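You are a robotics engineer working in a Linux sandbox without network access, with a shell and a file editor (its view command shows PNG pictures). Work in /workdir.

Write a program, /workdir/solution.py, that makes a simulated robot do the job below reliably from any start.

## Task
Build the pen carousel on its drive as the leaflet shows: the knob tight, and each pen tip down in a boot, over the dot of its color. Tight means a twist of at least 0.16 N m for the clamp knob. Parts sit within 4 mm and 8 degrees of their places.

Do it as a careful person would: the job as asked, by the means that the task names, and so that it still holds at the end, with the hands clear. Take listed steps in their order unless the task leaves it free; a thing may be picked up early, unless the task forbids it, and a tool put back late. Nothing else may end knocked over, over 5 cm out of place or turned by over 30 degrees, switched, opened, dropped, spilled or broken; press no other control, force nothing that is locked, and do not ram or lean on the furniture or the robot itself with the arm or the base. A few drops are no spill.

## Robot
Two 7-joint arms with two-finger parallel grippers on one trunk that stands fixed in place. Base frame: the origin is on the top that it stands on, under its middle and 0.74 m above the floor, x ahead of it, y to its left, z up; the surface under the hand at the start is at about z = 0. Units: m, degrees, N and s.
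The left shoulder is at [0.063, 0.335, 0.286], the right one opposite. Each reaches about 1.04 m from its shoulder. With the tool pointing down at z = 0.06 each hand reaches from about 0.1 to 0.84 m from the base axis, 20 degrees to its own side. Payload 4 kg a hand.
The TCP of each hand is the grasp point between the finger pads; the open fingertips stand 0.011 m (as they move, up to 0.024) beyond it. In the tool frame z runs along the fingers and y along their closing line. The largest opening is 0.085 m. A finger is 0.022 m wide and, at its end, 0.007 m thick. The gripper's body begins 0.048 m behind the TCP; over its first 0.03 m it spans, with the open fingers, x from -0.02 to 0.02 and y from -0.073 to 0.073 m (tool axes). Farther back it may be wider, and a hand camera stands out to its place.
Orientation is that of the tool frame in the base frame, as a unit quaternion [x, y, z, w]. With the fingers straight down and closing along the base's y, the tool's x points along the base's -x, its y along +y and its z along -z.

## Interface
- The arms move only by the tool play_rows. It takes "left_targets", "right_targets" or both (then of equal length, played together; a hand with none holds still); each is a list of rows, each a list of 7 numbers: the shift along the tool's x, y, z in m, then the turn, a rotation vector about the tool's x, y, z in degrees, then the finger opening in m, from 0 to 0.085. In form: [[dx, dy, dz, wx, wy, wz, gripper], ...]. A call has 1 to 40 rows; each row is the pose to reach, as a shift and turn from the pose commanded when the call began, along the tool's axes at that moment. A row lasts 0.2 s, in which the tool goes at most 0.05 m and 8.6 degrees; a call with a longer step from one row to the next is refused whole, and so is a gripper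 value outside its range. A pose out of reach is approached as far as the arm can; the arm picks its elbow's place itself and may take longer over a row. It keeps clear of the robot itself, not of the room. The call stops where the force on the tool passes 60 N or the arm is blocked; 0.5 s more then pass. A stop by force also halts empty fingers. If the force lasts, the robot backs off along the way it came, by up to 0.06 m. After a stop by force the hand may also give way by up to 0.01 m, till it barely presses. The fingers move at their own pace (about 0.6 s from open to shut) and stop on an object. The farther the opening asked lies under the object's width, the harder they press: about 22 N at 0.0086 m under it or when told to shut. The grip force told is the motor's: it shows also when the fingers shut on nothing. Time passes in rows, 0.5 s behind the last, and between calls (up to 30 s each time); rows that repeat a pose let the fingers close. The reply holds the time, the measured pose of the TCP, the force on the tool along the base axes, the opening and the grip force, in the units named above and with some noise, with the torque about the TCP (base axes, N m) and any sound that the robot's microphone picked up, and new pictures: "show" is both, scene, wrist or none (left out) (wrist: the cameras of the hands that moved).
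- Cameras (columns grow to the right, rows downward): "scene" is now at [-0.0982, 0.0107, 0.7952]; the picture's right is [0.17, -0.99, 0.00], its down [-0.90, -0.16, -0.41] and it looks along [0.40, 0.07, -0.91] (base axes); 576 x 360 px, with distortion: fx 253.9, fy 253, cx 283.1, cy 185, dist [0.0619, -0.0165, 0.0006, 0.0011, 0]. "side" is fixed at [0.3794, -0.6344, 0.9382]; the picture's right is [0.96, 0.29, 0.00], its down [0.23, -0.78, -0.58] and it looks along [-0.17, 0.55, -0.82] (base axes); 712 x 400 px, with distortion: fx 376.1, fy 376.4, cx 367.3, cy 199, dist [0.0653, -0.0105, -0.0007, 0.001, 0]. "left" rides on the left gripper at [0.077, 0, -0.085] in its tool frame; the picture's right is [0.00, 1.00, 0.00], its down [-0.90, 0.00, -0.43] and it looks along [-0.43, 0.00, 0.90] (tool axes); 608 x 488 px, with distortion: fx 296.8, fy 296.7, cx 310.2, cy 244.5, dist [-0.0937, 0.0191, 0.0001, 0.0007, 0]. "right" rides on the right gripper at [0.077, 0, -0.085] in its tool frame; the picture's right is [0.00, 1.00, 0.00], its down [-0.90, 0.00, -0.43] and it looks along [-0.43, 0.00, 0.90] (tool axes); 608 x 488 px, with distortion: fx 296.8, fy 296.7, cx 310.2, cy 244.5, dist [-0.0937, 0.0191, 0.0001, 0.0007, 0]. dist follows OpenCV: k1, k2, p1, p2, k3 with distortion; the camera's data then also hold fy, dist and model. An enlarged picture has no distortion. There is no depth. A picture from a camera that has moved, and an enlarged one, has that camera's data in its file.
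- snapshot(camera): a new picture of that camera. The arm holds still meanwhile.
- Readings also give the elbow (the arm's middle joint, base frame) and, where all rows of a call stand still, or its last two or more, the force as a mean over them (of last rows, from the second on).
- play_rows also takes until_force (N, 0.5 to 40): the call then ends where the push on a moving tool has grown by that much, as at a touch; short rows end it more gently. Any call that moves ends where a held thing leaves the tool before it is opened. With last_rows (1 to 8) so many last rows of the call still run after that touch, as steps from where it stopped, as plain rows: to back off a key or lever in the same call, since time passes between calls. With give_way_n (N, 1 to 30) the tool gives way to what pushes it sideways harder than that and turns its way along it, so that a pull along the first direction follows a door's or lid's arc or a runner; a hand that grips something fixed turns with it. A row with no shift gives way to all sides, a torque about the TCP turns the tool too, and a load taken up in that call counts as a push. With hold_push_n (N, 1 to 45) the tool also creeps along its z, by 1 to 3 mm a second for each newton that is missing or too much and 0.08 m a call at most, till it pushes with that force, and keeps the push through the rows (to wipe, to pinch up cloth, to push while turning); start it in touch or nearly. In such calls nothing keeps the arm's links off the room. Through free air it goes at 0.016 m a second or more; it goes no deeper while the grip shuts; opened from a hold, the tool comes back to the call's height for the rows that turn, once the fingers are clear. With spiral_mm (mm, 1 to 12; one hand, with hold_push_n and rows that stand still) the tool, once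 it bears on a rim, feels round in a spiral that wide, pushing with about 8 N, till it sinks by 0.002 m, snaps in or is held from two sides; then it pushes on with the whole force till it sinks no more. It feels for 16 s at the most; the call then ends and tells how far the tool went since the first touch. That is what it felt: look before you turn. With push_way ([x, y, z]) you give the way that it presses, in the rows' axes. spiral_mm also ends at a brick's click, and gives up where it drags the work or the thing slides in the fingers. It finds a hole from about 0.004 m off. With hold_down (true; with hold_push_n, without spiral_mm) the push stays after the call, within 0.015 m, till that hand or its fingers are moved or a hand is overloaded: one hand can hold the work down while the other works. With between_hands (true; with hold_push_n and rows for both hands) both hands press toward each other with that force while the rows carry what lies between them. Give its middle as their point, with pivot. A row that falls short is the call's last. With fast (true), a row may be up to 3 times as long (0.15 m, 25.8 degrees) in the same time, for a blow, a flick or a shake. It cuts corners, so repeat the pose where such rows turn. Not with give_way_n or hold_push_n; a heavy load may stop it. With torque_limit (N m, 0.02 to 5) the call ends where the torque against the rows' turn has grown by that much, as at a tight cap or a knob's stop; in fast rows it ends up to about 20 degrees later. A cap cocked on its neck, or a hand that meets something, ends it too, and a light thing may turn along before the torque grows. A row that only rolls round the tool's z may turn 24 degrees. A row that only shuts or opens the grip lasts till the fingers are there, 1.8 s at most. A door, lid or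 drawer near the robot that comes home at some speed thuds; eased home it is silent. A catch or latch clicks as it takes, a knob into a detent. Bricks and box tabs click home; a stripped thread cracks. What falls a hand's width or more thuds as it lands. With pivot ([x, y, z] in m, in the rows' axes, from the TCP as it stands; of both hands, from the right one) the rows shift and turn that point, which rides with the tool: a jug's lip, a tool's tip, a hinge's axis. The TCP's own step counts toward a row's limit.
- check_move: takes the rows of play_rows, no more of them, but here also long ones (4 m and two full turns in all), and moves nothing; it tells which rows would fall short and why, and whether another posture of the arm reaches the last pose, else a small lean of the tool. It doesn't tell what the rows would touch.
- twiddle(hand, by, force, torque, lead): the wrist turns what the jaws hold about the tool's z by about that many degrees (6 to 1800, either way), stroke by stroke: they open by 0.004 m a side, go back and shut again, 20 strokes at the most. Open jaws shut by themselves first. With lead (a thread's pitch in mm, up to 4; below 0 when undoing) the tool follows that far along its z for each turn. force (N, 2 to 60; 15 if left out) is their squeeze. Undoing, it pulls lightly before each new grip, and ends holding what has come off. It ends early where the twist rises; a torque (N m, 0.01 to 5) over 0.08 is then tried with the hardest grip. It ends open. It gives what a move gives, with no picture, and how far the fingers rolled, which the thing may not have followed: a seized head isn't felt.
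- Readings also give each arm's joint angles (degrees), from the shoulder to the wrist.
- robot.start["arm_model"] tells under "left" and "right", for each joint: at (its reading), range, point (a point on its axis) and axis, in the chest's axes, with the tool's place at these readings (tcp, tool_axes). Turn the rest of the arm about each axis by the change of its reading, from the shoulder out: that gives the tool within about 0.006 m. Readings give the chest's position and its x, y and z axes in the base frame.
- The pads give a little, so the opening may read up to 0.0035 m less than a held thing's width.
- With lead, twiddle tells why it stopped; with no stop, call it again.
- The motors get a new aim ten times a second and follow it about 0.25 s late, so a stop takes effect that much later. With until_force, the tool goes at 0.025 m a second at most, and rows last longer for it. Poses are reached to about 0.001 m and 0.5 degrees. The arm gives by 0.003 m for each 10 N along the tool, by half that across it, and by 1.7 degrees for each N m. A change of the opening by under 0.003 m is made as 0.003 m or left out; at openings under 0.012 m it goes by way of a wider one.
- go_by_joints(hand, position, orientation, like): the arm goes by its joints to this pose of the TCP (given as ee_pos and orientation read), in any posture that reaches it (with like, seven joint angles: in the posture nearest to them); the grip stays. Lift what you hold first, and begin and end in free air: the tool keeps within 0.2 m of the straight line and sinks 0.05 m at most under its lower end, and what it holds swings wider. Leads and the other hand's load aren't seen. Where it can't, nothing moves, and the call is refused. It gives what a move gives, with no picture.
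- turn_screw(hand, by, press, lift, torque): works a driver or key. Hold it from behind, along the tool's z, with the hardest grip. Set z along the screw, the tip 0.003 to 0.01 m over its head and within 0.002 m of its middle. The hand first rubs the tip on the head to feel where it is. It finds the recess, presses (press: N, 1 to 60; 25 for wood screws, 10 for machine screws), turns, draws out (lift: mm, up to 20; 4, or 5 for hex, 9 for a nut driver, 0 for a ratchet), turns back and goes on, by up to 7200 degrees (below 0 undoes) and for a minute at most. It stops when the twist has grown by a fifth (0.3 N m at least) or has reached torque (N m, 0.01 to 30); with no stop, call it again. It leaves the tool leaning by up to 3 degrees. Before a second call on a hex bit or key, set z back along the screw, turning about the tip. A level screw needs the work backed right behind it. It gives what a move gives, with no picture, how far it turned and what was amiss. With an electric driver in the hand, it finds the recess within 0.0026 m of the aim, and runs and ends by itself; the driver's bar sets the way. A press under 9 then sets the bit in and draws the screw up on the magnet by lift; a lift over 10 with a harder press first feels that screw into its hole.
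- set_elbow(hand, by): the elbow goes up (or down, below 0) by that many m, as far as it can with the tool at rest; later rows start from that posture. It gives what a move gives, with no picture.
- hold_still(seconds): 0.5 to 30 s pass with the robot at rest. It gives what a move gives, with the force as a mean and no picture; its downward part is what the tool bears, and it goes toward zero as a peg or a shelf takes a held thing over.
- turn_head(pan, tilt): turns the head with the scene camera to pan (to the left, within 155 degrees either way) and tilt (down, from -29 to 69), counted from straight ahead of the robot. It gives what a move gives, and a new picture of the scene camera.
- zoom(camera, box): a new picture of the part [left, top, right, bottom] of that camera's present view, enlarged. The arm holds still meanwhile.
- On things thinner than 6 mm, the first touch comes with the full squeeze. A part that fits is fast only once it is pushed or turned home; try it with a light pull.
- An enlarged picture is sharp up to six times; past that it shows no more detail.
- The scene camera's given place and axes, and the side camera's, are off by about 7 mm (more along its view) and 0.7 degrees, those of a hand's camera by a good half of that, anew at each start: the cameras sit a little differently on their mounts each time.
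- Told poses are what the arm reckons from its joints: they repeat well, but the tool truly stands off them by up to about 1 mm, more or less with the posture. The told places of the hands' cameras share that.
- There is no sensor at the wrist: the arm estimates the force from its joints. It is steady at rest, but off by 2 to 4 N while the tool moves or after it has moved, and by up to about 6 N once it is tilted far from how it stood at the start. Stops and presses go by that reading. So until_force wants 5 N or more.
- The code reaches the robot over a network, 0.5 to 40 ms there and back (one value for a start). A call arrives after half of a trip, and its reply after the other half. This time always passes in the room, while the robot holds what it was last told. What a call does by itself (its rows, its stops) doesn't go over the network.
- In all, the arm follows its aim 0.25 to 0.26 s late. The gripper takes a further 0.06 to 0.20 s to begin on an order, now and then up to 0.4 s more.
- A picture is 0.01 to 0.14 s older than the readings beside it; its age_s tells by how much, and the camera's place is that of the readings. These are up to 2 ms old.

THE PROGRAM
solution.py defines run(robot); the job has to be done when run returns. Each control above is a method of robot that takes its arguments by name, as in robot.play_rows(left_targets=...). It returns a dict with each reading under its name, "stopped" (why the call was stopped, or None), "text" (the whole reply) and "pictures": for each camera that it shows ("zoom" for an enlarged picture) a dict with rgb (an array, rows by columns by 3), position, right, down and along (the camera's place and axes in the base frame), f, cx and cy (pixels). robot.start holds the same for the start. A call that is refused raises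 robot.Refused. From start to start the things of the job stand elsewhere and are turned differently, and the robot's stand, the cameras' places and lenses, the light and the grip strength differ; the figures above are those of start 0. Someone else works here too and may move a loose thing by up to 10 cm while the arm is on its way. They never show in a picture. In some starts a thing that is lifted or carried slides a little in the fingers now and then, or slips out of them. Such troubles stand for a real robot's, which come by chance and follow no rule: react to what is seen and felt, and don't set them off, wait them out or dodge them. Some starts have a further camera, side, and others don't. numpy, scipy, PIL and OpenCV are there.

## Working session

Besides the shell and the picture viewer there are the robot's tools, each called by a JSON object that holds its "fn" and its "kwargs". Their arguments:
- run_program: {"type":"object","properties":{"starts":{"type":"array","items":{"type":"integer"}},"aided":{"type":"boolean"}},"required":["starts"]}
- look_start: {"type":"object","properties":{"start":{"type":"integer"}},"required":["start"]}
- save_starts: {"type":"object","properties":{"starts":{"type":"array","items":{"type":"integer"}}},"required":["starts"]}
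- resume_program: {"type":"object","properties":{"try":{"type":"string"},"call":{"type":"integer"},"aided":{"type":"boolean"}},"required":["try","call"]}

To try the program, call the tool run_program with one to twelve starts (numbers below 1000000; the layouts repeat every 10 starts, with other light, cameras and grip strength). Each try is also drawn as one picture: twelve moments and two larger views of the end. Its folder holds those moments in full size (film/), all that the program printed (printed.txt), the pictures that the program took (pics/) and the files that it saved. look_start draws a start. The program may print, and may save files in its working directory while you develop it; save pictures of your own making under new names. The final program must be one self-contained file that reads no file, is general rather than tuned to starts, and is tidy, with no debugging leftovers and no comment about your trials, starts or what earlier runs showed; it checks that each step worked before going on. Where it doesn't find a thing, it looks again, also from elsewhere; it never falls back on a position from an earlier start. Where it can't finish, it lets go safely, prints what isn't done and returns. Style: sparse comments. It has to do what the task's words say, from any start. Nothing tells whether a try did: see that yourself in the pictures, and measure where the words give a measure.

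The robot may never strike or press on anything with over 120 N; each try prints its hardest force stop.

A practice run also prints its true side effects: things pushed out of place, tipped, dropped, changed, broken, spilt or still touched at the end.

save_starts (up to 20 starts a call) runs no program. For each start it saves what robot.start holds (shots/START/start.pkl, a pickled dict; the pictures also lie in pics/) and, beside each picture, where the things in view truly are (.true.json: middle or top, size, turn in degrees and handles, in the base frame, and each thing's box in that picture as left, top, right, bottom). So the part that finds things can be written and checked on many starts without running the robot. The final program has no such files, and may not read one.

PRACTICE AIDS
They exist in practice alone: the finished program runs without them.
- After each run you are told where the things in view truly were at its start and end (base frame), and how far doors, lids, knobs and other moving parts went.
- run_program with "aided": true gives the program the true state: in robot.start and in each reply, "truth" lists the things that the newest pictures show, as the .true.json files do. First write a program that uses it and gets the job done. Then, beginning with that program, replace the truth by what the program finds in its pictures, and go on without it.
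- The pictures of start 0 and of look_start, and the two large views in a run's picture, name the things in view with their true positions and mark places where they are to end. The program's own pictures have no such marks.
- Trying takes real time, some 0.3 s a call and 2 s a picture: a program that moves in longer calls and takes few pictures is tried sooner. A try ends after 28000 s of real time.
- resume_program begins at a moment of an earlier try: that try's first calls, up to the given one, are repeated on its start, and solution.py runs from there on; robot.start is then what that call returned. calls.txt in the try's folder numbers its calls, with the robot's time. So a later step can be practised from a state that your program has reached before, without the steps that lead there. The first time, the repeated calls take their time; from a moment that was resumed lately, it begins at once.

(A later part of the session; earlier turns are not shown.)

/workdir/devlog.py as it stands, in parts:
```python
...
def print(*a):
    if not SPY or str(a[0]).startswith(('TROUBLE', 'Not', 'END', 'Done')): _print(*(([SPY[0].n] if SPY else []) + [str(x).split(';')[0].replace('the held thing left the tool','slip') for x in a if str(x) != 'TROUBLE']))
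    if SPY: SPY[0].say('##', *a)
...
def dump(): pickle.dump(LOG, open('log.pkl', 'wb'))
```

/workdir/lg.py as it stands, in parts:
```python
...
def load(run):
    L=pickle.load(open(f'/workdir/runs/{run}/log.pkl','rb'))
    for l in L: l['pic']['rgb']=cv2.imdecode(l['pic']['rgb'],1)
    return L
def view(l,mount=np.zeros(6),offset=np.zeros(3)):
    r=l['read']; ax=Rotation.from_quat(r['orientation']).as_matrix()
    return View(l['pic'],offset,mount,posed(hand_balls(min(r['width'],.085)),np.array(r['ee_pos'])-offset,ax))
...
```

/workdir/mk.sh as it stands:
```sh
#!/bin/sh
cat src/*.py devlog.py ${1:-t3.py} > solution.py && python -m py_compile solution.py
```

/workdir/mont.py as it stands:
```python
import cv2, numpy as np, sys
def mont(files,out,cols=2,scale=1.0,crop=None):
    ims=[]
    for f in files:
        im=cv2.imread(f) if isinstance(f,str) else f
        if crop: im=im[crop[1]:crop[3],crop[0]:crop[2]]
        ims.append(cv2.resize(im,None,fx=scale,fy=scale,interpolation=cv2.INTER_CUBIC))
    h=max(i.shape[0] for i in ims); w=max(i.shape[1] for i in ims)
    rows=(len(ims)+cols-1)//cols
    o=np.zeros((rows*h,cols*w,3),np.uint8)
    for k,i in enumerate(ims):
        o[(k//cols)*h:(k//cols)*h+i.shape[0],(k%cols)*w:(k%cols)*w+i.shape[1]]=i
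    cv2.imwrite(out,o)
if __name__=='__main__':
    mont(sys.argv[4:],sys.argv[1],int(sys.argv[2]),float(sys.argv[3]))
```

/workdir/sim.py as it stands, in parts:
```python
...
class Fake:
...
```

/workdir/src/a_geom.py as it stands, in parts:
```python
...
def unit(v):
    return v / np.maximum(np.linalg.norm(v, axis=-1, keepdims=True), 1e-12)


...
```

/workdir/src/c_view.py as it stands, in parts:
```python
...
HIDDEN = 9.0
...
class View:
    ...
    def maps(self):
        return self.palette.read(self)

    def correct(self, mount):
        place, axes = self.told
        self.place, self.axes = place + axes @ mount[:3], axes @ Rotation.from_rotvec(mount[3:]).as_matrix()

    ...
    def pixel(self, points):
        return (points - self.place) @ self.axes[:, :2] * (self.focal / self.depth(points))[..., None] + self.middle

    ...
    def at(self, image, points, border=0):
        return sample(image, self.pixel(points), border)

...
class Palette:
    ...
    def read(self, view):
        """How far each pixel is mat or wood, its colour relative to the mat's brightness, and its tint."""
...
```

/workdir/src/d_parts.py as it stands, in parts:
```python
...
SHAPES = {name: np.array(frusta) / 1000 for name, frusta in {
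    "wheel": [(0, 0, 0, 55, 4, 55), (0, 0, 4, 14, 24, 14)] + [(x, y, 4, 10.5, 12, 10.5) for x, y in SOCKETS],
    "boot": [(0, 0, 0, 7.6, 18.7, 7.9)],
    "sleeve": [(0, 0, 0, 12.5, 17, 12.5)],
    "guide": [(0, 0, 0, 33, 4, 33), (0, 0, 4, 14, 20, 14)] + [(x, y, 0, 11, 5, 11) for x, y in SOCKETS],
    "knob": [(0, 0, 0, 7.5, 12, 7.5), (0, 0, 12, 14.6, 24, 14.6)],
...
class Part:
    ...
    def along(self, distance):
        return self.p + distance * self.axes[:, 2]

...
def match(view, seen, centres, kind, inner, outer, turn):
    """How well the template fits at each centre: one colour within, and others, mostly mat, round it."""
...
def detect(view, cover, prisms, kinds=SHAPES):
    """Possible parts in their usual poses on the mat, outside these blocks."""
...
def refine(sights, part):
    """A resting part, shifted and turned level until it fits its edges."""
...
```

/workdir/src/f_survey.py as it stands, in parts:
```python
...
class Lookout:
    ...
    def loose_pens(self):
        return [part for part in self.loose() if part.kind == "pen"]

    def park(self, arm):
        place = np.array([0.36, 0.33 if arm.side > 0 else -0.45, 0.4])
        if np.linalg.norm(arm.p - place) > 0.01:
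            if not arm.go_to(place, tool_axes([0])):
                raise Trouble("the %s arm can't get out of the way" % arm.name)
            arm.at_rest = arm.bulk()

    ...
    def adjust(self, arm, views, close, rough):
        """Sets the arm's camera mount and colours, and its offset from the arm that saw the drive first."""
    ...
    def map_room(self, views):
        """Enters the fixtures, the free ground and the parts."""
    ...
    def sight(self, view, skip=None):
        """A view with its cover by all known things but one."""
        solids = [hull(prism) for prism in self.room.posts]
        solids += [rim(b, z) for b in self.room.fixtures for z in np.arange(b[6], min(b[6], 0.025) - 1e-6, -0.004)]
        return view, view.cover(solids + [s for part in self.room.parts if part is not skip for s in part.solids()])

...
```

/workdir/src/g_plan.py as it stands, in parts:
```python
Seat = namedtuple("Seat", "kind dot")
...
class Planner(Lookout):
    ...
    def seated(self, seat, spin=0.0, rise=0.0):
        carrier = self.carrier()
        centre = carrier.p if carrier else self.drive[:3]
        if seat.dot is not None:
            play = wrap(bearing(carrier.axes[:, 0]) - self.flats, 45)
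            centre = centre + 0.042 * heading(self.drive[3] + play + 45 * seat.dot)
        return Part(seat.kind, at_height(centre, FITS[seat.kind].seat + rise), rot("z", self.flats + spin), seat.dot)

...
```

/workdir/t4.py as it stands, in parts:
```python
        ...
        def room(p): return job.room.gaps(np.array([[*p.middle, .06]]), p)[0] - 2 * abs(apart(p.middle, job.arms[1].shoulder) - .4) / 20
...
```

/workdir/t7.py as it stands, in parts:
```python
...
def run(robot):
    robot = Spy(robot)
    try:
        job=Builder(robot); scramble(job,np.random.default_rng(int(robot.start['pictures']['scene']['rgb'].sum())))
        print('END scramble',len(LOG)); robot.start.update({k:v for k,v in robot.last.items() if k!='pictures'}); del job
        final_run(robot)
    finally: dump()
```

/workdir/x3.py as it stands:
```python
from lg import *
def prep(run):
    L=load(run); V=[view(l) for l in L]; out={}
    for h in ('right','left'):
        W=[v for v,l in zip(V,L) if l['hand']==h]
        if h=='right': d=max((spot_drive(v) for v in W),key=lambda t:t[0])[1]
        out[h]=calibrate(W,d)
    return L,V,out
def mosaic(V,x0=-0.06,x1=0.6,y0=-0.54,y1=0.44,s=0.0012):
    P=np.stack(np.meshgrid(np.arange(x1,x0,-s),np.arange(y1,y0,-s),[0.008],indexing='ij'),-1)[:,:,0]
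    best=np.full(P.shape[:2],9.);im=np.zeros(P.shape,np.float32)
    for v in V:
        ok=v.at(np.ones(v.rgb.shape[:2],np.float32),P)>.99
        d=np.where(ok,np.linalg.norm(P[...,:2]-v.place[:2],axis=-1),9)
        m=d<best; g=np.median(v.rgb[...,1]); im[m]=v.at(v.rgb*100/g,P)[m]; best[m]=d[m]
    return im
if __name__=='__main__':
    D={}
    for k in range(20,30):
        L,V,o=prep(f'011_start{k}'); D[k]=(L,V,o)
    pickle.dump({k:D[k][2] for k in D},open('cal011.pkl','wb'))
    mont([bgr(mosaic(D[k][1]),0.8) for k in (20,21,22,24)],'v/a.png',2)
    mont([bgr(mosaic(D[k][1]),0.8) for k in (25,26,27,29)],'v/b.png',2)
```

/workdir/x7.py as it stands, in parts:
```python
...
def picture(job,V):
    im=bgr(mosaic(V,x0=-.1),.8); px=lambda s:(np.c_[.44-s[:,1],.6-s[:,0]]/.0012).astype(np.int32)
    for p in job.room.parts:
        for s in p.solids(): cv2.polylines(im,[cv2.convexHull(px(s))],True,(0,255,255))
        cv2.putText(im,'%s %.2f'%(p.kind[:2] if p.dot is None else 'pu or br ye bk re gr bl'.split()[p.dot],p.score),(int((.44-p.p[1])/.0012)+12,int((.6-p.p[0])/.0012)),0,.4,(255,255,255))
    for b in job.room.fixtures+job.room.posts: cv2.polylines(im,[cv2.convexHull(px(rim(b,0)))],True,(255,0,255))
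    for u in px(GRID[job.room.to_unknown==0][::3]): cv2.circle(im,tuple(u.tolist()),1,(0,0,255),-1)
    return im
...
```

```bash
cd /workdir && ls runs | tail -12 && cat tr.sh g4.py x7.py t7.py && grep -n -E "TROUBLE|hunt|locate|scrambl|Not done" runs/030_start24/printed.txt | head -60
```

```text
029_start26
029_start28
029_start29
029_start32
030_start20
030_start21
030_start22
030_start24
030_start25
030_start27
030_start36
030_start39
#!/bin/bash
# tr.sh RUN from to : trace lines of these calls
awk -v a=$2 -v b=$3 '/^[0-9]+ /{n=$1} n>=a && n<=b' runs/$1/trace.txt | sed -e 's/; the commanded pose is now the measured one//' -e "s/{'until_force': 10}/UF/" -e 's/  */ /g' | cut -c1-${4:-230}
from lg import *
ims=[]; cache={}
for a in sys.argv[1:]:
    r,i=a.split(':'); run=glob.glob('runs/*'+r)[-1][5:] if '_' not in r else r
    if run not in cache: cache[run]=load(run)
    im=bgr(cache[run][int(i)],.8); cv2.putText(im,a[-12:],(5,25),0,.8,(0,255,255),2); ims.append(cv2.resize(im,(400,321),interpolation=cv2.INTER_AREA))
mont(ims,'v/a.png',4)
from lg import *
from sim import Fake
from x3 import mosaic
def world(run,k,cls=None):
    L=load(run); job=(cls or Lookout)(Fake(k%10)); V=[]
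    for arm in job.arms: job.park(arm)
    for arm in job.arms[::-1]:
        W=[view(l) for l in L[:18] if l['hand']==arm.name]
        rough=job.drive if job.drive is not None else max(map(spot_drive,W[:6]),key=lambda t:t[0])[1]
        assert job.adjust(arm,W[:6],W[6:],rough); V+=W[:6]
    job.map_room(V)
    return L,V,job
def picture(job,V):
    im=bgr(mosaic(V,x0=-.1),.8); px=lambda s:(np.c_[.44-s[:,1],.6-s[:,0]]/.0012).astype(np.int32)
    for p in job.room.parts:
        for s in p.solids(): cv2.polylines(im,[cv2.convexHull(px(s))],True,(0,255,255))
        cv2.putText(im,'%s %.2f'%(p.kind[:2] if p.dot is None else 'pu or br ye bk re gr bl'.split()[p.dot],p.score),(int((.44-p.p[1])/.0012)+12,int((.6-p.p[0])/.0012)),0,.4,(255,255,255))
    for b in job.room.fixtures+job.room.posts: cv2.polylines(im,[cv2.convexHull(px(rim(b,0)))],True,(255,0,255))
    for u in px(GRID[job.room.to_unknown==0][::3]): cv2.circle(im,tuple(u.tolist()),1,(0,0,255),-1)
    return im
if __name__=='__main__':
    ims=[]
    for k in map(int,sys.argv[1:]):
        t=time.time(); L,V,job=world(f'012_start{k}',k); P=job.room.parts
        print(k,round(time.time()-t),round(job.room.wall,2),round(job.flats),{n:sum(p.kind==n for p in P) for n in SHAPES},' '.join('%d:%.2f/%.2f'%(p.dot,p.unlike[p.dot],np.delete(p.unlike,p.dot).min()) for p in sorted((p for p in P if p.kind=='pen'),key=lambda p:p.dot)))
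        if k==30: print(job.arms[0].palette.dots)
        ims.append(picture(job,V))
        r=job.room; pickle.dump(dict(fixtures=r.fixtures,wall=r.wall,to_unknown=r.to_unknown,drive=job.drive,flats=job.flats,dots=job.arms[0].palette.dots,parts=[(p.kind,p.p,p.axes,p.dot) for p in P]),open(f'v/room{k%10}.pkl','wb'))
    mont(ims[:4],'v/a.png',2)
final_run = run
def hard_spot(job,arm,rng):
    r=job.room; load=arm.load; tilts=np.arange(-60,61); rise=(tool_axes(0,tilts)@load.axes[:,2])[:,2]
    tilt=tilts[rise.argmax() if load.kind!='pen' else (np.abs(rise)+np.abs(tilts)/300).argmin()]
    hand=hand_balls(arm.width+.004)
    for _ in range(4000):
        c=at_height(job.drive,0)+[0,.1 if load.kind in('boot','wheel') else -.155,0]+.3*np.sqrt(rng.uniform())*heading(rng.uniform(0,360))
        rad=0 if load.kind=='pen' else load.radius-.008
        if c[0]<0 or r.free_radius(c)<.04+rad or min(outside(b,c) for b in r.posts)<.04+rad: continue
        near=min(outside(b,c) for b in (r.rack,r.fixtures[0]))-rad
        if near<.012 or not (near<.035 or min(outside(b,c) for b in r.posts)<.11+rad or r.free_radius(c)<.06+rad or min(apart(c,q.middle)-q.radius for q in r.parts)<.028+rad): continue
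        f=tool_axes([rng.uniform(0,360)],tilt)
        height=max(0.0007-(np.vstack(load.solids())@f[0,2]).min(),(1.25*hand[:,3]-hand[:,:3]@f[0,2]).max())
        p=(c-f@load.middle)*[1,1,0]+height*UP; laid=load.moved(p[0],f[0])
        if r.gaps(laid.balls()).min()<.003: continue
        cost,q=job.rate(arm,p,f,arm.width+.006,CARRY)
        if cost[0]<3.5: return Plan(cost[0],arm,laid,p[0],f[0],q[0],arm.width,arm.width+.006)
def scramble(job,rng):
    for arm in job.arms: job.park(arm)
    job.survey(); job.add_pen_steps(); nudger=job.plan_nudge; job.plan_nudge=lambda *a:None
    parts=job.loose_pens()+[p for p in job.loose() if p.kind=='boot'][:3]+[p for p in job.loose() if p.kind not in('pen','boot') and rng.uniform()<.5]
    job.laying=lambda arm,*a:hard_spot(job,arm,rng)
    def tidy():
        job.free_hand()
        while job.lost: job.find(*job.lost[0]); del job.lost[0]
    for part in sorted(parts,key=lambda p:p.p[1]):
        try:
            tidy(); plan=job.plan_for(part,None,job.arms)
            if not plan or plan.cost>3 or part not in job.room.parts: continue
            plan=job.approach(plan,None); job.take(plan); job.set_down(plan.arm,None)
        except Trouble as e: print('scramble',e)
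    for pen in job.loose_pens():
        try:
            tidy(); r=job.room
            for side in rng.permutation([90,-90,180]):
                way=heading(bearing(pen.axes[:,2])+side)
                n=next((n for n in range(40) if r.gaps(pen.moved(n*.001*way,np.eye(3)).balls(),[pen]).min()<.001 or min(outside(b,pen.along(.0275)+n*.001*way) for b in r.posts)<.035),0)
                job.plan_nudge=lambda pen,arms:job.plan_stroke(pen,pen,heading(bearing(pen.axes[:,2])+side),n*.001,arms)
                plan=n>4 and pen in r.parts and job.plan_nudge(pen,job.arms)
                if plan:
                    plan=job.approach(plan,None)
                    if plan.stroke is not None: job.nudge(plan)
                    break
        except Trouble as e: print('scramble',e)
    job.withdraw()
def run(robot):
    robot = Spy(robot)
    try:
        job=Builder(robot); scramble(job,np.random.default_rng(int(robot.start['pictures']['scene']['rgb'].sum())))
        print('END scramble',len(LOG)); robot.start.update({k:v for k,v in robot.last.items() if k!='pictures'}); del job
        final_run(robot)
    finally: dump()
1:316 END scramble 48
12:952 Not done (the fingers have no room at the yellow pen). Left to do: fit the yellow pen.
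```

```bash
cd /workdir && cat > x11.py <<'E'
from x7 import *
def world2(run,k,i0,cls=None):
    L=load(run); job=(cls or Builder)(Fake(k%10)); V=[]
    for arm in job.arms: job.park(arm)
    for arm in job.arms[::-1]:
        W=[view(l) for l in L[i0:i0+18] if l['hand']==arm.name]
        rough=job.drive if job.drive is not None else max(map(spot_drive,W[:6]),key=lambda t:t[0])[1]
        assert job.adjust(arm,W[:6],W[6:],rough); V+=W[:6]
    job.map_room(V)
    return L,V,job
if __name__=='__main__':
    L,V,job=world2(sys.argv[1],int(sys.argv[1].split('start')[1]),int(sys.argv[2]))
    cv2.imwrite('v/a.png',picture(job,V))
    P=job.room.parts
    print({n:sum(p.kind==n for p in P) for n in SHAPES})
E
./mk.sh; python3 x11.py 030_start24 48; python3 - <<'E'
import cv2
a=cv2.imread('/workdir/v/a.png'); cv2.imwrite('/workdir/v/b.png',a)
E
python3 g4.py 030_start24:171 030_start24:172 030_start24:173 030_start24:174
```

```text
cal right [ 0.3159 -0.0743  0.0263 -0.127 ] [ 0.0006 -0.0012  0.0093 -0.0003 -0.0042  0.0013] 39 0.1
cal left [ 0.3168 -0.0751  0.0263  0.0474] [-0.0006 -0.0005  0.0015  0.0029 -0.0033  0.0038] 40 0.08
{'wheel': 1, 'boot': 8, 'sleeve': 1, 'guide': 1, 'knob': 1, 'pen': 8}
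```

View /workdir/v/b.png

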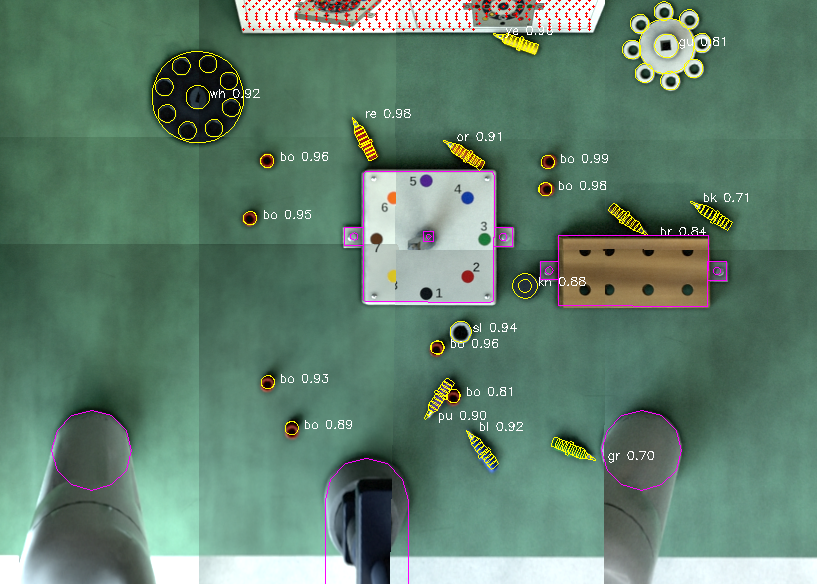

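View /workdir/v/a.png

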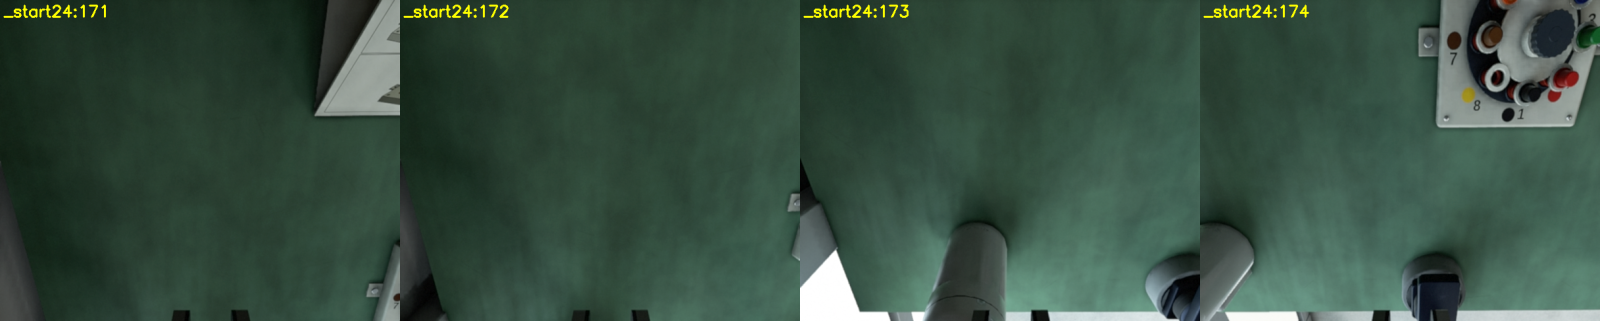

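```bash
cd /workdir && ./tr.sh 030_start21 625 660 250; grep -n -E "knob" runs/030_start21/trace.txt | cut -c1-200 | head -20
```

```text
625 go_b r 1207+4.5 [0.2669 0.0245 0.1721] q [ 58 23 -2 105 1 52 29] F [-0.1, -0.6, 0.3] w 0.0416 0.1 
626 play r 1209+2.3 [0.2673 0.0247 0.1324] q [ 58 26 -2 108 2 46 28] F [-1.3, -0.3, 1.4] w 0.0416 0.0 (9, [0.0, 0.0, 40.0, 42.0]) UF 
627 twid r 1272+62.4 [0.2665 0.0253 0.13 ] q [ 78 28 27 109 -18 48 -133] F [-1.7, 0.0, 1.2] w 0.0449 0.1 {'by': 900, 'force': 15, 'torque': 0.3, 'lead': 1} fingers rolled: 900.0 strokes: 6
628 twid r 1331+59.9 [0.2664 0.0252 0.1286] q [ 87 30 39 110 -25 48 -175] F [-1.0, 0.4, 0.4] w 0.0449 0.0 {'by': 900, 'force': 15, 'torque': 0.3, 'lead': 1} fingers rolled: 770.0 strokes: 5
629 twid r 1411+79.4 [0.2664 0.0248 0.1282] q [ 60 27 2 109 -2 44 -65] F [0.5, 0.3, 0.9] w 0.0449 0.1 {'by': 900, 'force': 15, 'torque': 0.3, 'lead': 1} it turns too hard, or the strokes slip, at about 0.29 N m fingers rolled: 547.0 strokes: 7
630 twid r 1489+78.6 [0.2664 0.0247 0.1289] q [ 65 26 8 109 -7 44 -66] F [-0.2, 0.6, -0.5] w 0.0449 0.1 {'by': 900, 'force': 15, 'torque': 0.3, 'lead': 1} it turns too hard, or the strokes slip, at about 0.28 N m fingers rolled: 507.0 strokes: 8
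631 twid r 1550+60.3 [0.2673 0.0255 0.1289] q [ 88 30 41 110 -27 49 -176] F [-2.3, -1.0, 2.0] w 0.0449 0.1 {'by': 900, 'force': 15, 'torque': 0.3, 'lead': 1} fingers rolled: 670.0 strokes: 5
632 twid r 1591+41.3 [0.2664 0.0247 0.1294] q [ 60 26 2 109 -2 44 -62] F [-1.1, -0.6, 0.1] w 0.0449 0.1 {'by': 900, 'force': 15, 'torque': 0.3, 'lead': 1} it turns too hard, or the strokes slip, at about 0.27 N m fingers rolled: 187.0 strokes: 4
633 twid r 1623+32.3 [0.2662 0.0247 0.1292] q [ 63 26 6 110 -5 44 -67] F [-1.0, 0.2, 1.6] w 0.0449 0.0 {'by': 900, 'force': 15, 'torque': 0.3, 'lead': 1} it turns too hard, or the strokes slip, at about 0.28 N m fingers rolled: 147.0 strokes: 4
634 twid r 1688+64.3 [0.2662 0.0249 0.1302] q [ 62 26 5 110 -5 44 -83] F [-1.3, 0.2, 1.1] w 0.0452 0.0 {'by': 900, 'force': 15, 'torque': 0.3, 'lead': 1} fingers rolled: 558.0 strokes: 6
635 play r 1688+0.9 [0.2655 0.024 0.1806] q [ 63 21 5 106 -4 52 -84] F [-0.8, -0.1, 0.9] w 0.0419 0.0 (2, [-1.0, -1.0, -50.0, 42.0]) 
636 go_b r 1690+1.7 [ 0.2877 -0.011 0.2348] q [ 43 13 0 108 -18 57 -94] F [-0.6, -0.2, 1.4] w 0.0419 0.0 
637 zoom r [198, 114, 422, 294] # 139
638 go_b r 1696+5.5 [0.2875 0.0607 0.2346] q [58 34 -2 75 1 86 -1] F [-0.6, 2.3, -0.1] w 0.0419 0.1 
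639 zoom r [198, 114, 422, 294] # 140
640 go_b r 1701+5.5 [0.2253 0.025 0.2349] q [ 74 13 -3 108 18 57 94] F [0.5, -0.5, 1.3] w 0.0419 0.0 
641 zoom r [198, 114, 422, 294] # 141
## knob [0.2669 0.025 0.0897] 0.91 0
## TROUBLE the knob isn't down and tight
642 play r 1702+0.8 [0.2254 0.0251 0.2348] q [ 74 13 -3 108 18 57 94] F [0.4, -0.6, 1.2] w 0.0419 0.1 (1, [0.0, 0.0, 0.0, 42.0]) 
643 go_b r 1704+2.5 [0.2675 0.0247 0.168 ] q [ 61 23 2 105 -1 52 61] F [-1.4, -0.2, 0.8] w 0.0419 0.0 
644 play r 1707+2.3 [0.2675 0.025 0.1285] q [ 61 27 2 108 -1 45 61] F [0.3, -0.1, 1.8] w 0.0419 0.0 (9, [0.0, 0.0, 40.0, 42.0]) UF 
645 twid r 1760+53.1 [0.2669 0.0254 0.1308] q [ 67 27 10 108 -6 46 -29] F [-0.4, -0.4, 0.3] w 0.0452 0.1 {'by': 900, 'force': 15, 'torque': 0.3, 'lead': 1} the twist at the wrist rose to the torque asked for fingers rolled: 498.0 strokes: 5
646 twid r 1791+30.8 [0.2658 0.0249 0.1319] q [ 66 26 9 109 -6 46 -44] F [-0.5, 1.1, 0.9] w 0.0455 0.1 {'by': 900, 'force': 15, 'torque': 0.3, 'lead': 1} the twist at the wrist rose to the torque asked for fingers rolled: 176.0 strokes: 4
647 play r 1792+0.9 [0.2655 0.0248 0.1826] q [ 66 22 9 105 -5 54 -46] F [-1.0, 0.7, -0.4] w 0.0416 0.0 (2, [-0.3, -0.2, -50.0, 42.0]) 
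648 go_b r 1793+1.7 [0.3058 0.0108 0.2343] q [ 44 24 0 93 -14 71 -59] F [-1.6, 1.0, 0.8] w 0.0416 0.0 
649 zoom r [197, 114, 421, 294] # 142
650 go_b r 1798+5.2 [0.2595 0.066 0.2346] q [68 31 -2 80 9 82 29] F [0.2, 0.1, -0.3] w 0.0416 0.0 
651 zoom r [198, 115, 421, 294] # 143
652 go_b r 1804+5.4 [ 0.2346 -0.002 0.2342] q [ 6 18 -75 117 35 52 121] F [-0.2, -1.4, 1.1] w 0.0416 0.0 
653 zoom r [198, 116, 422, 295] # 144
## knob [0.2669 0.025 0.0893] 0.92 2
654 go_b r 1813+9.3 [ 0.3598 -0.4498 0.4002] q [-29 2 -8 88 0 91 22] F [0.1, 0.1, -0.2] w 0.0416 0.0 
655 go_b l 1820+7.3 [ 0.0907 -0.1296 0.0866] q [ 51 57 -24 82 -19 70 132] F [-0.1, -0.6, -0.7] w 0.034 0.1 
656 zoom l [224, 152, 390, 286] # 145
## track pen [ 1.533 0.5697 -0. ] 0.96 0.96 
## colour 6 [3.98 2.51 2.94 1.85 0.87 3.9 0.25 2.01]
## take pen 6 left cost 1.7 [ 0.0084 -0.1143 0.0082] 0.012 0.024 45
657 play l 1823+2.4 [ 0.0329 -0.1188 0.0616] q [ 54 57 -26 90 -20 60 131] F [0.6, -0.5, -1.1] w 0.0241 0.0 (2, [23.7, 0.9, 59.3, 24.0]) 
658 play l 1825+2.1 [ 0.0328 -0.1189 0.0266] q [ 54 61 -25 90 -21 57 134] F [1.0, -0.6, -0.2] w 0.0241 0.1 (8, [-24.7, 0.0, 24.7, 24.0]) UF 
659 play l 1826+1.1 [ 0.0338 -0.119 0.0265] q [ 54 61 -25 90 -21 57 134] F [0.8, -0.8, -0.2] w 0.0116 14.7 (1, [0.0, 0.0, 0.0, 4.0]) 
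660 play l 1828+1.6 [ 0.0331 -0.1193 0.0966] q [ 53 53 -27 90 -21 63 129] F [-0.2, 0.5, -2.8] w 0.0116 15.2 (5, [49.5, 0.0, -49.5, 4.0]) 
225:##    track knob [ 1.0337 -0.3296  0.    ] 0.94 0.94  
226:## take knob None right cost 0.6 [ 0.0953 -0.0166  0.012 ] 0.0292 0.0412 -15
799:##    track knob [0.9456 0.0306 0.    ] 0.89 0.89  
800:## take knob None left cost 0.2 [ 0.3809 -0.06    0.012 ] 0.0292 0.0412 0
807:##    load knob [0.5165 0.8406 0.3679] 0.78 [ 0.     -0.5634  0.    ] 0.80
812:##    seat Seat(kind='knob', dot=None) fall 2.1 cost 0.0 [ 0.2583 -0.4957  1.4768]
817:##    confirm knob [ 0.4926  0.1127 -0.1995] 0.96
837:##    knob [0.2669 0.025  0.0897] 0.91 0
838:## TROUBLE the knob isn't down and tight
851:##    knob [0.2669 0.025  0.0893] 0.92 2
1276:## Done: the carousel is built and the knob is tight.
```

```bash
cd /workdir && python3 x11.py 030_start22 $(grep -o "END scramble [0-9]*" runs/030_start22/printed.txt | cut -d' ' -f3); grep -E "hunt|locate|TROUBLE" runs/030_start22/trace.txt | cut -c1-170 | head -40
```

```text
cal right [ 0.2659 -0.0761  0.0263  0.0403] [-0.0031 -0.0028  0.0007 -0.0015  0.0022 -0.0037] 42 0.2
cal left [ 0.2646 -0.0756  0.0263 -0.0283] [ 0.0006  0.0035 -0.0054  0.0033 -0.0055 -0.0009] 40 0.14
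{'wheel': 1, 'boot': 8, 'sleeve': 0, 'guide': 1, 'knob': 1, 'pen': 6}
## hunt pen 7 [0.3697 0.0037 0.01  ] 3
##    locate pen [0.3707 0.0046 0.0087] [ 1.   -0.09 -0.01] support 0.81 colour 0.93 open 0.11
## hunt sleeve None [ 0.2659 -0.0761  0.04  ] 3
##    locate sleeve [ 0.2137 -0.0328  0.0182] [-0.03  0.36  0.93] support 0.41 colour 0.35 open -1.42
## hunt sleeve None [-0.1258 -0.2007  0.01  ] 2
##    locate sleeve [-0.1469 -0.1925  0.0366] [ 0.07 -0.07  0.99] support 0.21 colour 1.00 open -1.58
## hunt sleeve None [-0.1259  0.0932  0.01  ] 3
##    locate sleeve [-0.1507  0.1019  0.0247] [-0.28  0.04  0.96] support 0.18 colour 1.00 open -1.48
## hunt sleeve None [-0.1239  0.1198  0.01  ] 3
##    locate sleeve [-0.1598  0.1129  0.0365] [-0.37  0.12  0.92] support 0.18 colour 1.00 open -1.44
## hunt sleeve None [-0.1256  0.2237  0.01  ] 3
##    locate sleeve [-0.1495  0.2665  0.019 ] [-0.21  0.01  0.98] support 0.15 colour 1.00 open -1.62
## hunt sleeve None [-0.1258  0.3262  0.01  ] 2
##    locate sleeve [-0.1754  0.3271  0.0237] [0.22 0.21 0.95] support 0.17 colour 1.00 open -1.19
## hunt sleeve None [-0.1238  0.4793  0.01  ] 2
##    locate sleeve [-0.1976  0.4558  0.0212] [-0.35  0.21  0.91] support 0.21 colour 1.00 open -0.89
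## hunt sleeve None [ 0.2373 -0.2507  0.01  ] 3
##    locate sleeve [ 0.1593 -0.1691  0.0656] [-0.97 -0.05 -0.24] support 1.00 colour 0.35 open 0.79
## hunt sleeve None [-0.      0.0727  0.01  ] 3
##    locate sleeve [-0.0855  0.1036  0.0591] [-0.82 -0.24 -0.52] support 0.39 colour 0.54 open 2.06
## hunt sleeve None [-0.1227 -0.1153  0.01  ] 3
##    locate sleeve [-0.1717 -0.135   0.0222] [ 0.35 -0.3   0.89] support 0.22 colour 1.00 open -2.41
## hunt sleeve None [-0.1223 -0.1589  0.01  ] 3
##    locate sleeve [-0.1548 -0.1752  0.0248] [-0.46 -0.03  0.89] support 0.25 colour 1.00 open -1.14
## hunt sleeve None [-0.1217 -0.3193  0.01  ] 3
##    locate sleeve [-0.168  -0.354   0.0277] [0.14 0.33 0.93] support 0.25 colour 1.00 open -1.77
## hunt sleeve None [-0.1218 -0.429   0.01  ] 3
##    locate sleeve [-0.1703 -0.4389  0.0494] [0.35 0.36 0.86] support 0.25 colour 1.00 open -1.02
## hunt pen 6 [ 0.1718 -0.1114  0.01  ] 3
##    locate pen [ 0.1757 -0.1071  0.0091] [-0.26 -0.97 -0.01] support 0.86 colour 0.80 open -0.14
## hunt pen 3 [ 0.2659 -0.0761  0.04  ] 3
##    locate pen [0.3504 0.0078 0.0605] [-0.76 -0.59  0.27] support 0.53 colour 0.35 open -0.97
## hunt pen 3 [ 0.3467 -0.11    0.01  ] 3
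##    locate pen [ 0.3823 -0.0281  0.0828] [-0.45  0.03 -0.89] support 0.55 colour 0.34 open 1.12
## hunt pen 3 [ 0.064  -0.1269  0.01  ] 3
##    locate pen [ 0.0644 -0.1259  0.009 ] [ 0.88 -0.48  0.  ] support 0.85 colour 0.97 open 0.03
## TROUBLE the wheel isn't where it was
## hunt wheel None [ 0.0714 -0.194   0.01  ] 3
##    locate wheel [ 0.0792 -0.1948  0.0212] [0.16 0.01 0.99] support 0.79 colour 1.00 open 0.58
## TROUBLE the sleeve isn't in sight
```

View /workdir/v/a.png

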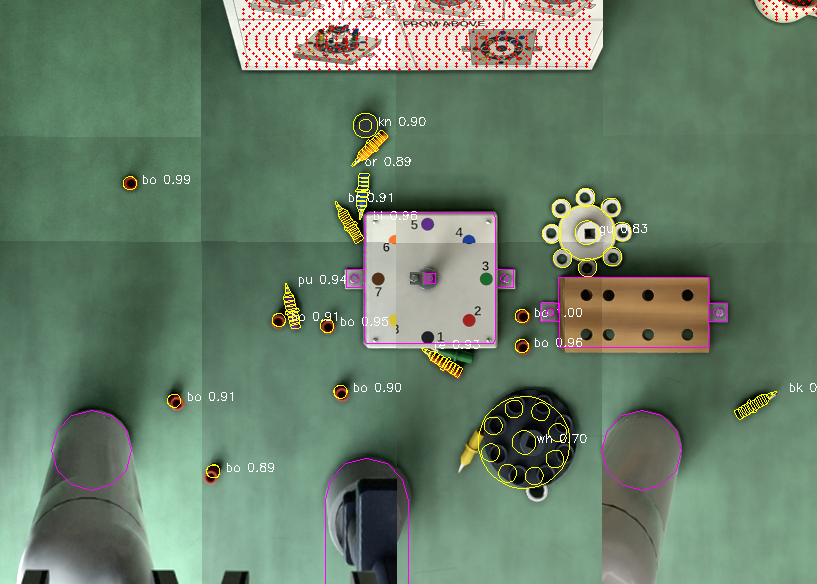

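```bash
cd /workdir && cat devlog.py | head -60; for d in runs/02[2-8]_* runs/030_*; do [ -f $d/trace.txt ] && grep -q twid $d/trace.txt && echo "$d $(grep twid $d/trace.txt | sed -E -e 's/.*lead.: 1\} *//' -e 's/the twist at the wrist rose to the torque asked for/ROSE/' -e 's/it turns too hard, or the strokes slip, at about/HARD/' -e 's/fingers rolled: //' -e 's/\.0 strokes: /\//' -e 's/ N m//' | tr '\n' '|')"; done | cut -c6-190
```

```text
# ---- development only
import pickle, time as _time
np.set_printoptions(precision=4, suppress=True, linewidth=200)
LOG = []
class Spy:
    def __init__(s, robot):
        s.r = robot; s.Refused = robot.Refused; s.start = dict(robot.start); s.n = 0; s.t = s.start.get('clock', 0); s.last = s.start
        if 'arm_model' not in s.start or 'left' not in s.start.get('pictures', {}) or 'right' not in s.start.get('pictures', {}):
            z = pickle.load(open('/workdir/shots/0/start.pkl', 'rb'))
            s.start['arm_model'] = z['arm_model']; s.start['pictures'] = z['pictures']
        SPY.append(s); s.f = open('trace.txt', 'w'); s.truth = s.start.get('truth')
    def say(s, *a):
        _print(*a, file=s.f); s.f.flush()
    def __getattr__(s, name):
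        def call(**kw):
            try: o = getattr(s.r, name)(**kw)
            except s.Refused as e:
                s.say('   REFUSED', name, {k: np.round(v, 3) for k, v in kw.items() if k in ('position', 'like')}, e); raise
            s.n += 1
            h = kw.get('hand') or kw.get('camera') or ('left' if 'left_targets' in kw else 'right')
            if o.get('truth'): s.truth = o['truth']
            if name in ('zoom', 'snapshot'):
                pic = dict(o['pictures'].get('zoom') or o['pictures'][h])
                pic['rgb'] = cv2.imencode('.png', pic['rgb'])[1]
                LOG.append(dict(n=s.n, hand=h, pic=pic, truth=o.get('truth'), read={k[len(h) + 1:]: v for k, v in s.last.items() if k.startswith(h)}))
                s.say(s.n, name, h[0], kw.get('box'), '#', len(LOG) - 1)
            else:
                s.last = o; dt = o['clock'] - s.t; s.t = o['clock']
                opt = {k: v for k, v in kw.items() if k not in ('hand', 'left_targets', 'right_targets', 'position', 'orientation', 'like')}
                rows = kw.get(h + '_targets')
                s.say(s.n, name[:4], h[0], '%.0f+%.1f' % (s.t, dt), np.array(o[h + '_ee_pos']), 'q', np.round(o[h + '_joint angles']).astype(int), 'F', o[h + '_ft_force'], 'w', o[h + '_width'], o[h + '_finger_force'],
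                      (len(rows), np.round(np.array(rows[-1])[[0, 1, 2, 6]] * 1000, 1).tolist()) if rows else '', opt or '', o['stopped'] or '',
                      *[l for l in o['text'].split('\n') if l and not l.startswith(('clock', 'left_', 'right_', 'chest', 'head', 'stopped')) and 'joints allow' not in l])
            return o
        return call
_print = print
def print(*a):
    if not SPY or str(a[0]).startswith(('TROUBLE', 'Not', 'END', 'Done')): _print(*(([SPY[0].n] if SPY else []) + [str(x).split(';')[0].replace('the held thing left the tool','slip') for x in a if str(x) != 'TROUBLE']))
    if SPY: SPY[0].say('##', *a)
SPY = []
def dump(): pickle.dump(LOG, open('log.pkl', 'wb'))
022_start80 900/6|810/6|ROSE 424/5|ROSE 2/2|
022_start83 900/6|790/5|ROSE 450/5|ROSE 1/2|
022_start84 900/6|800/5|ROSE 450/5|ROSE 2/2|
022_start86 900/6|810/6|ROSE 424/5|ROSE 2/2|
022_start87 900/6|810/6|ROSE 450/6|ROSE 12/2|
022_start89 900/6|790/5|ROSE 450/5|ROSE 2/2|
027_start84 900/6|800/5|ROSE 450/5|ROSE 2/2|
027_start90 900/6|780/5|HARD 0.28 547/6|680/5|608/6|ROSE 28/2|ROSE 96/4|
027_start91 900/6|770/5|ROSE 476/5|ROSE 1/2|
027_start92 900/6|810/6|ROSE 449/5|ROSE 2/2|
027_start93 900/6|790/5|ROSE 475/6|ROSE 1/2|
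027_start95 900/6|790/5|ROSE 450/5|ROSE 2/2|
027_start96 900/6|810/6|ROSE 449/6|ROSE 1/2|
027_start97 900/6|810/6|ROSE 484/6|ROSE 168/5|
027_start98 900/6|800/5|ROSE 450/5|ROSE 1/2|
027_start99 900/6|790/5|ROSE 451/5|ROSE 1/2|
028_start100 900/6|780/5|ROSE 451/5|ROSE 2/2|
028_start102 900/6|810/6|ROSE 450/5|ROSE 2/2|
028_start104 900/6|800/5|ROSE 450/5|ROSE 2/2|
028_start105 900/6|790/5|ROSE 476/5|ROSE 12/2|
028_start106 900/6|810/6|ROSE 450/5|ROSE 2/2|
028_start107 900/6|810/6|ROSE 475/6|ROSE 1/2|
028_start108 900/6|800/5|ROSE 450/5|ROSE 1/2|
028_start109 900/6|790/5|ROSE 461/6|ROSE 2/2|
028_start110 900/6|780/5|ROSE 501/5|ROSE 1/2|
028_start117 900/6|840/6|HARD 0.27 435/5|ROSE 97/4|ROSE 146/4|
028_start119 900/6|790/5|ROSE 450/5|ROSE 2/2|
030_start20 900/6|810/6|ROSE 456/5|ROSE 1/2|
030_start21 900/6|770/5|HARD 0.29 547/7|HARD 0.28 507/8|670/5|HARD 0.27 187/4|HARD 0.28 147/4|558/6|ROSE 498/5|ROSE 176/4|
030_start22 900/6|840/6|ROSE 424/5|ROSE 2/2|
030_start24 900/6|800/5|ROSE 450/5|ROSE 2/2|
030_start25 900/6|790/5|ROSE 476/5|ROSE 1/2|
030_start27 900/6|840/6|ROSE 399/5|ROSE 2/2|
030_start36 900/6|810/6|ROSE 450/5|ROSE 2/2|
030_start39 900/6|790/5|ROSE 451/5|ROSE 2/2|
```

```bash
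cd /workdir && grep -B6 -A3 "another colour" runs/030_start39/trace.txt | grep "^##" | cut -c1-170; grep "colour [0-7] \[" runs/030_start39/trace.txt | cut -c1-100
```

```text
##    track pen [-5.7178  1.9348 -0.    ] 0.56 0.75  
##    track pen [ 0.5436 -0.147  -0.    ] 0.79 0.79  
##    colour 7 [1.42 4.4  3.08 4.47 0.49 2.97 2.79 0.79]
## TROUBLE the pen has another colour than it seemed
##    track pen [0.0672 0.6926 0.    ] 0.96 0.96  
##    colour 7 [1.03 1.25 0.63 1.19 0.13 1.12 0.91 1.04]
## TROUBLE the pen has another colour than it seemed
##    colour 4 [1.08 1.27 0.6  1.18 0.31 1.1  0.91 1.09]
##    colour 0 [0.06 3.01 2.22 3.72 0.89 1.63 4.04 1.95]
##    colour 1 [3.04 0.12 0.62 0.67 1.07 1.42 2.36 4.44]
##    colour 5 [1.71 1.31 0.95 2.   1.06 0.25 3.63 3.62]
##    colour 7 [1.66 4.65 3.17 4.11 0.87 3.23 2.48 0.29]
##    colour 6 [4.17 2.26 2.04 1.62 0.89 3.67 0.2  2.26]
##    colour 2 [1.6  0.71 0.24 0.93 0.5  0.65 1.92 2.78]
##    colour 3 [3.75 0.74 1.08 0.26 1.03 2.17 1.61 3.77]
##    colour 4 [1.06 1.25 0.58 1.15 0.26 1.08 0.88 1.05]
##    colour 1 [3.08 0.26 0.58 0.61 0.81 1.49 2.25 4.44]
##    colour 5 [1.67 1.34 0.95 2.02 1.03 0.18 3.67 3.58]
##    colour 7 [1.87 4.57 3.32 3.91 0.8  3.45 2.26 0.08]
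##    colour 6 [4.05 2.39 2.14 1.76 0.91 3.8  0.2  2.14]
##    colour 2 [2.86 0.81 0.31 1.15 0.45 1.38 2.54 4.74]
##    colour 2 [2.92 0.79 0.34 1.11 0.46 1.42 2.48 4.69]
##    colour 3 [3.76 0.8  1.25 0.41 1.42 2.16 1.74 3.76]
##    colour 1 [3.04 0.21 0.59 0.65 0.86 1.45 2.3  4.45]
##    colour 1 [3.06 0.05 0.75 0.68 1.06 1.48 2.3  4.44]
##    colour 0 [0.07 2.98 2.1  3.66 0.96 1.57 4.14 1.97]
##    colour 0 [0.07 3.01 2.08 3.68 0.83 1.58 4.12 1.95]
##    colour 6 [4.21 2.27 2.03 1.62 0.6  3.66 0.15 2.27]
##    colour 6 [4.12 2.34 2.12 1.7  0.78 3.74 0.07 2.19]
##    colour 7 [1.41 4.39 3.09 4.46 0.52 2.97 2.78 0.76]
##    colour 7 [1.42 4.4  3.08 4.47 0.49 2.97 2.79 0.79]
##    colour 7 [1.03 1.25 0.63 1.19 0.13 1.12 0.91 1.04]
##    colour 7 [1.64 4.65 3.32 4.14 0.74 3.22 2.48 0.34]
##    colour 7 [1.58 4.59 3.27 4.2  0.71 3.16 2.54 0.41]
##    colour 7 [1.73 4.71 3.39 4.04 0.77 3.3  2.4  0.24]
##    colour 7 [1.53 4.53 3.24 4.24 0.75 3.11 2.59 0.44]
##    colour 7 [1.73 4.71 3.4  4.04 0.78 3.3  2.39 0.24]
##    colour 5 [1.72 1.3  0.95 1.99 1.02 0.27 3.61 3.67]
##    colour 2 [2.8  0.73 0.18 1.08 0.42 1.31 2.5  4.64]
##    colour 2 [2.   0.68 0.06 0.96 0.57 0.91 2.06 3.42]
##    colour 3 [3.7  0.7  1.14 0.25 1.28 2.08 1.76 3.79]
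##    colour 3 [3.73 0.75 1.23 0.36 1.38 2.12 1.77 3.78]
##    colour 3 [3.73 0.73 1.16 0.29 1.28 2.11 1.72 3.76]
##    colour 3 [3.75 0.77 1.21 0.42 1.33 2.13 1.72 3.76]
##    colour 4 [1.03 1.26 0.64 1.2  0.13 1.12 0.91 1.04]
##    colour 4 [1.23 1.42 0.77 1.36 0.48 1.26 1.07 1.26]
```

```bash
cd /workdir && grep -B14 "another colour" runs/030_start39/trace.txt | grep -E "zoom|colour" | cut -c1-120; python3 g4.py $(grep -B6 "another colour" runs/030_start39/trace.txt | grep zoom | sed -E 's/.*# /030_start39:/' | tr '\n' ' ')
```

```text
650 zoom r [231, 163, 394, 293] # 143
652 zoom r [230, 159, 394, 291] # 144
##    colour 7 [1.42 4.4  3.08 4.47 0.49 2.97 2.79 0.79]
## TROUBLE the pen has another colour than it seemed
657 zoom l [216, 171, 400, 318] # 145
##    colour 7 [1.03 1.25 0.63 1.19 0.13 1.12 0.91 1.04]
## TROUBLE the pen has another colour than it seemed
```

View /workdir/v/a.png

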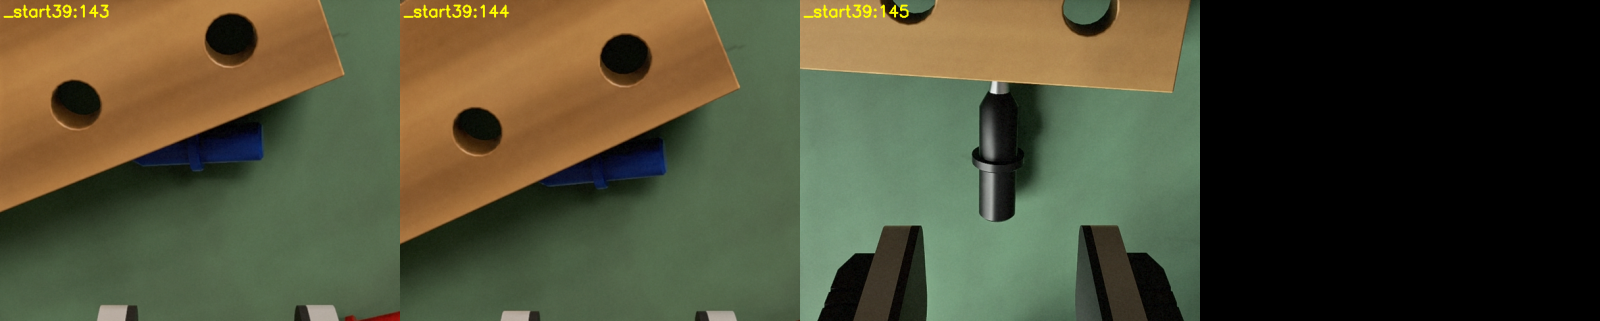

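```bash
cd /workdir && cat lg.py && nproc && free -g | head -2 && cat > q20.py <<'E'
from x11 import *
import re, multiprocessing as mp
def raw(sight,pen):
    view,cover=sight
    aside = unit(np.cross(pen.axes[:, 2], view.place - pen.middle))
    points = pen.along(np.linspace(0.019, 0.052, 24)[:, None])[:, None] + np.outer([-0.003, 0, 0.003], aside)
    shown = view.at(cover, points, HIDDEN) < points[..., 2]
    return np.median(view.at(view.maps.relative, points)[shown], 0) if shown.any() else None
def one(run):
    import io,contextlib
    T=open(f'runs/{run}/trace.txt').read().split('\n')
    with contextlib.redirect_stdout(io.StringIO()):
        L,V,job=world2(run,int(run.split('start')[1]),0)
    arms={a.name:a for a in job.arms}; out=[]; pics=[]
    def V_(i):
        a=arms[L[i]['hand']]; v=view(L[i]); v.correct(a.mount); v.place=v.place-a.offset; v.palette=a.palette; return v
    for p in job.loose_pens(): out.append((run,'survey',p.dot,p.unlike,None,None))
    job.room.parts=[]
    for n,l in enumerate(T):
        m=re.match(r'\d+ zoom .*# (\d+)',l)
        if m: pics.append(int(m[1]))
        m=re.match(r'##    colour (\d)',l)
        if m:
            v=V_(pics[-1]); s=job.sight(v); c=job.detect(s,['pen'])
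            if c:
                pen=refine([s],min(c,key=lambda p:np.linalg.norm(v.pixel(p.middle)-v.size/2)))
                if np.linalg.norm(v.pixel(pen.middle)-v.size/2)<60 and pen.support>.6: out.append((run,'close',int(m[1]),raw(s,pen),v.palette.dots,pics[-1]))
    if any('Done' in l for l in T):
        job.room.parts=[job.seated(Seat(k,None)) for k in ('knob',)]; job.room.parts[0].p[2]=.09
        job.room.parts+=[job.seated(Seat(k,None)) for k in ('wheel','guide')]
        for p in job.room.parts: p.fitted=True
        pens=[job.seated(Seat('pen',d)) for d in range(8)]; job.room.parts+=pens
        for i in pics[-3:]:
            v=V_(i)
            for pen in pens: out.append((run,'seated',pen.dot,raw(job.sight(v,pen),pen),v.palette.dots,i))
    return out
if __name__=='__main__':
    runs=[r[5:] for r in sorted(glob.glob('runs/02[278]_*')+glob.glob('runs/030_*')) if os.path.exists(r+'/log.pkl')]
    with mp.Pool(min(mp.cpu_count(),4)) as P: R=P.map(one,runs,1)
    pickle.dump([x for r in R for x in r],open('v/colours.pkl','wb')); print(len(runs),sum(map(len,R)))
E
sed -i '1a import os' q20.py; time timeout 570 python3 q20.py 2>&1 | tail -5
```

```text
import pickle,glob,time,sys
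from mont import mont
exec(''.join(open(f).read() for f in sorted(glob.glob('/workdir/src/*.py'))))
np.set_printoptions(precision=4,suppress=True,linewidth=200)
def load(run):
    L=pickle.load(open(f'/workdir/runs/{run}/log.pkl','rb'))
    for l in L: l['pic']['rgb']=cv2.imdecode(l['pic']['rgb'],1)
    return L
def view(l,mount=np.zeros(6),offset=np.zeros(3)):
    r=l['read']; ax=Rotation.from_quat(r['orientation']).as_matrix()
    return View(l['pic'],offset,mount,posed(hand_balls(min(r['width'],.085)),np.array(r['ee_pos'])-offset,ax))
def bgr(x,g=1.0): 
    x=x['pic']['rgb'] if isinstance(x,dict) else x.rgb if hasattr(x,'rgb') else x
    return np.ascontiguousarray((255*(np.clip(x,0,255)/255.)**g).astype(np.uint8)[:,:,::-1])
import re
def cals(run):
    out={}; first=None
    for l in open(f'/workdir/runs/{run}/trace.txt'):
        if l.startswith('## cal '):
            a=[np.array(x.split(),float) for x in re.findall(r'\[([^\]]*)\]',l)]
            first=a[0] if first is None else first
            out[l.split()[2]]=(a[1],a[0][:3]-first[:3])
    return out,first
def tagged(run,tag):
    T=open(f'/workdir/runs/{run}/trace.txt').read().split('\n'); out=[]; last=None; take=None
    for l in T:
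        if re.match(r'\d+ zoom',l): last=int(l.split('#')[-1])
        if l.startswith('## take'): take=l.split()
        if l.startswith('##') and l[2:].split()[0]==tag: out.append((last,take,l))
    return out
def pose(l,offset=0):
    r=l['read']; return np.array(r['ee_pos'])-offset,Rotation.from_quat(r['orientation']).as_matrix()
def draw(im,v,part,col=(0,255,255)):
    for u in v.pixel(edges(v,part)[0]): cv2.circle(im,tuple(np.round(u).astype(int).tolist()),1,col,-1)
    return im
2
               total        used        free      shared  buff/cache   available
Mem:               3           0           3           0           0           3
35 1789
real	7m7.038s
user	13m47.322s
sys	0m5.065s
```

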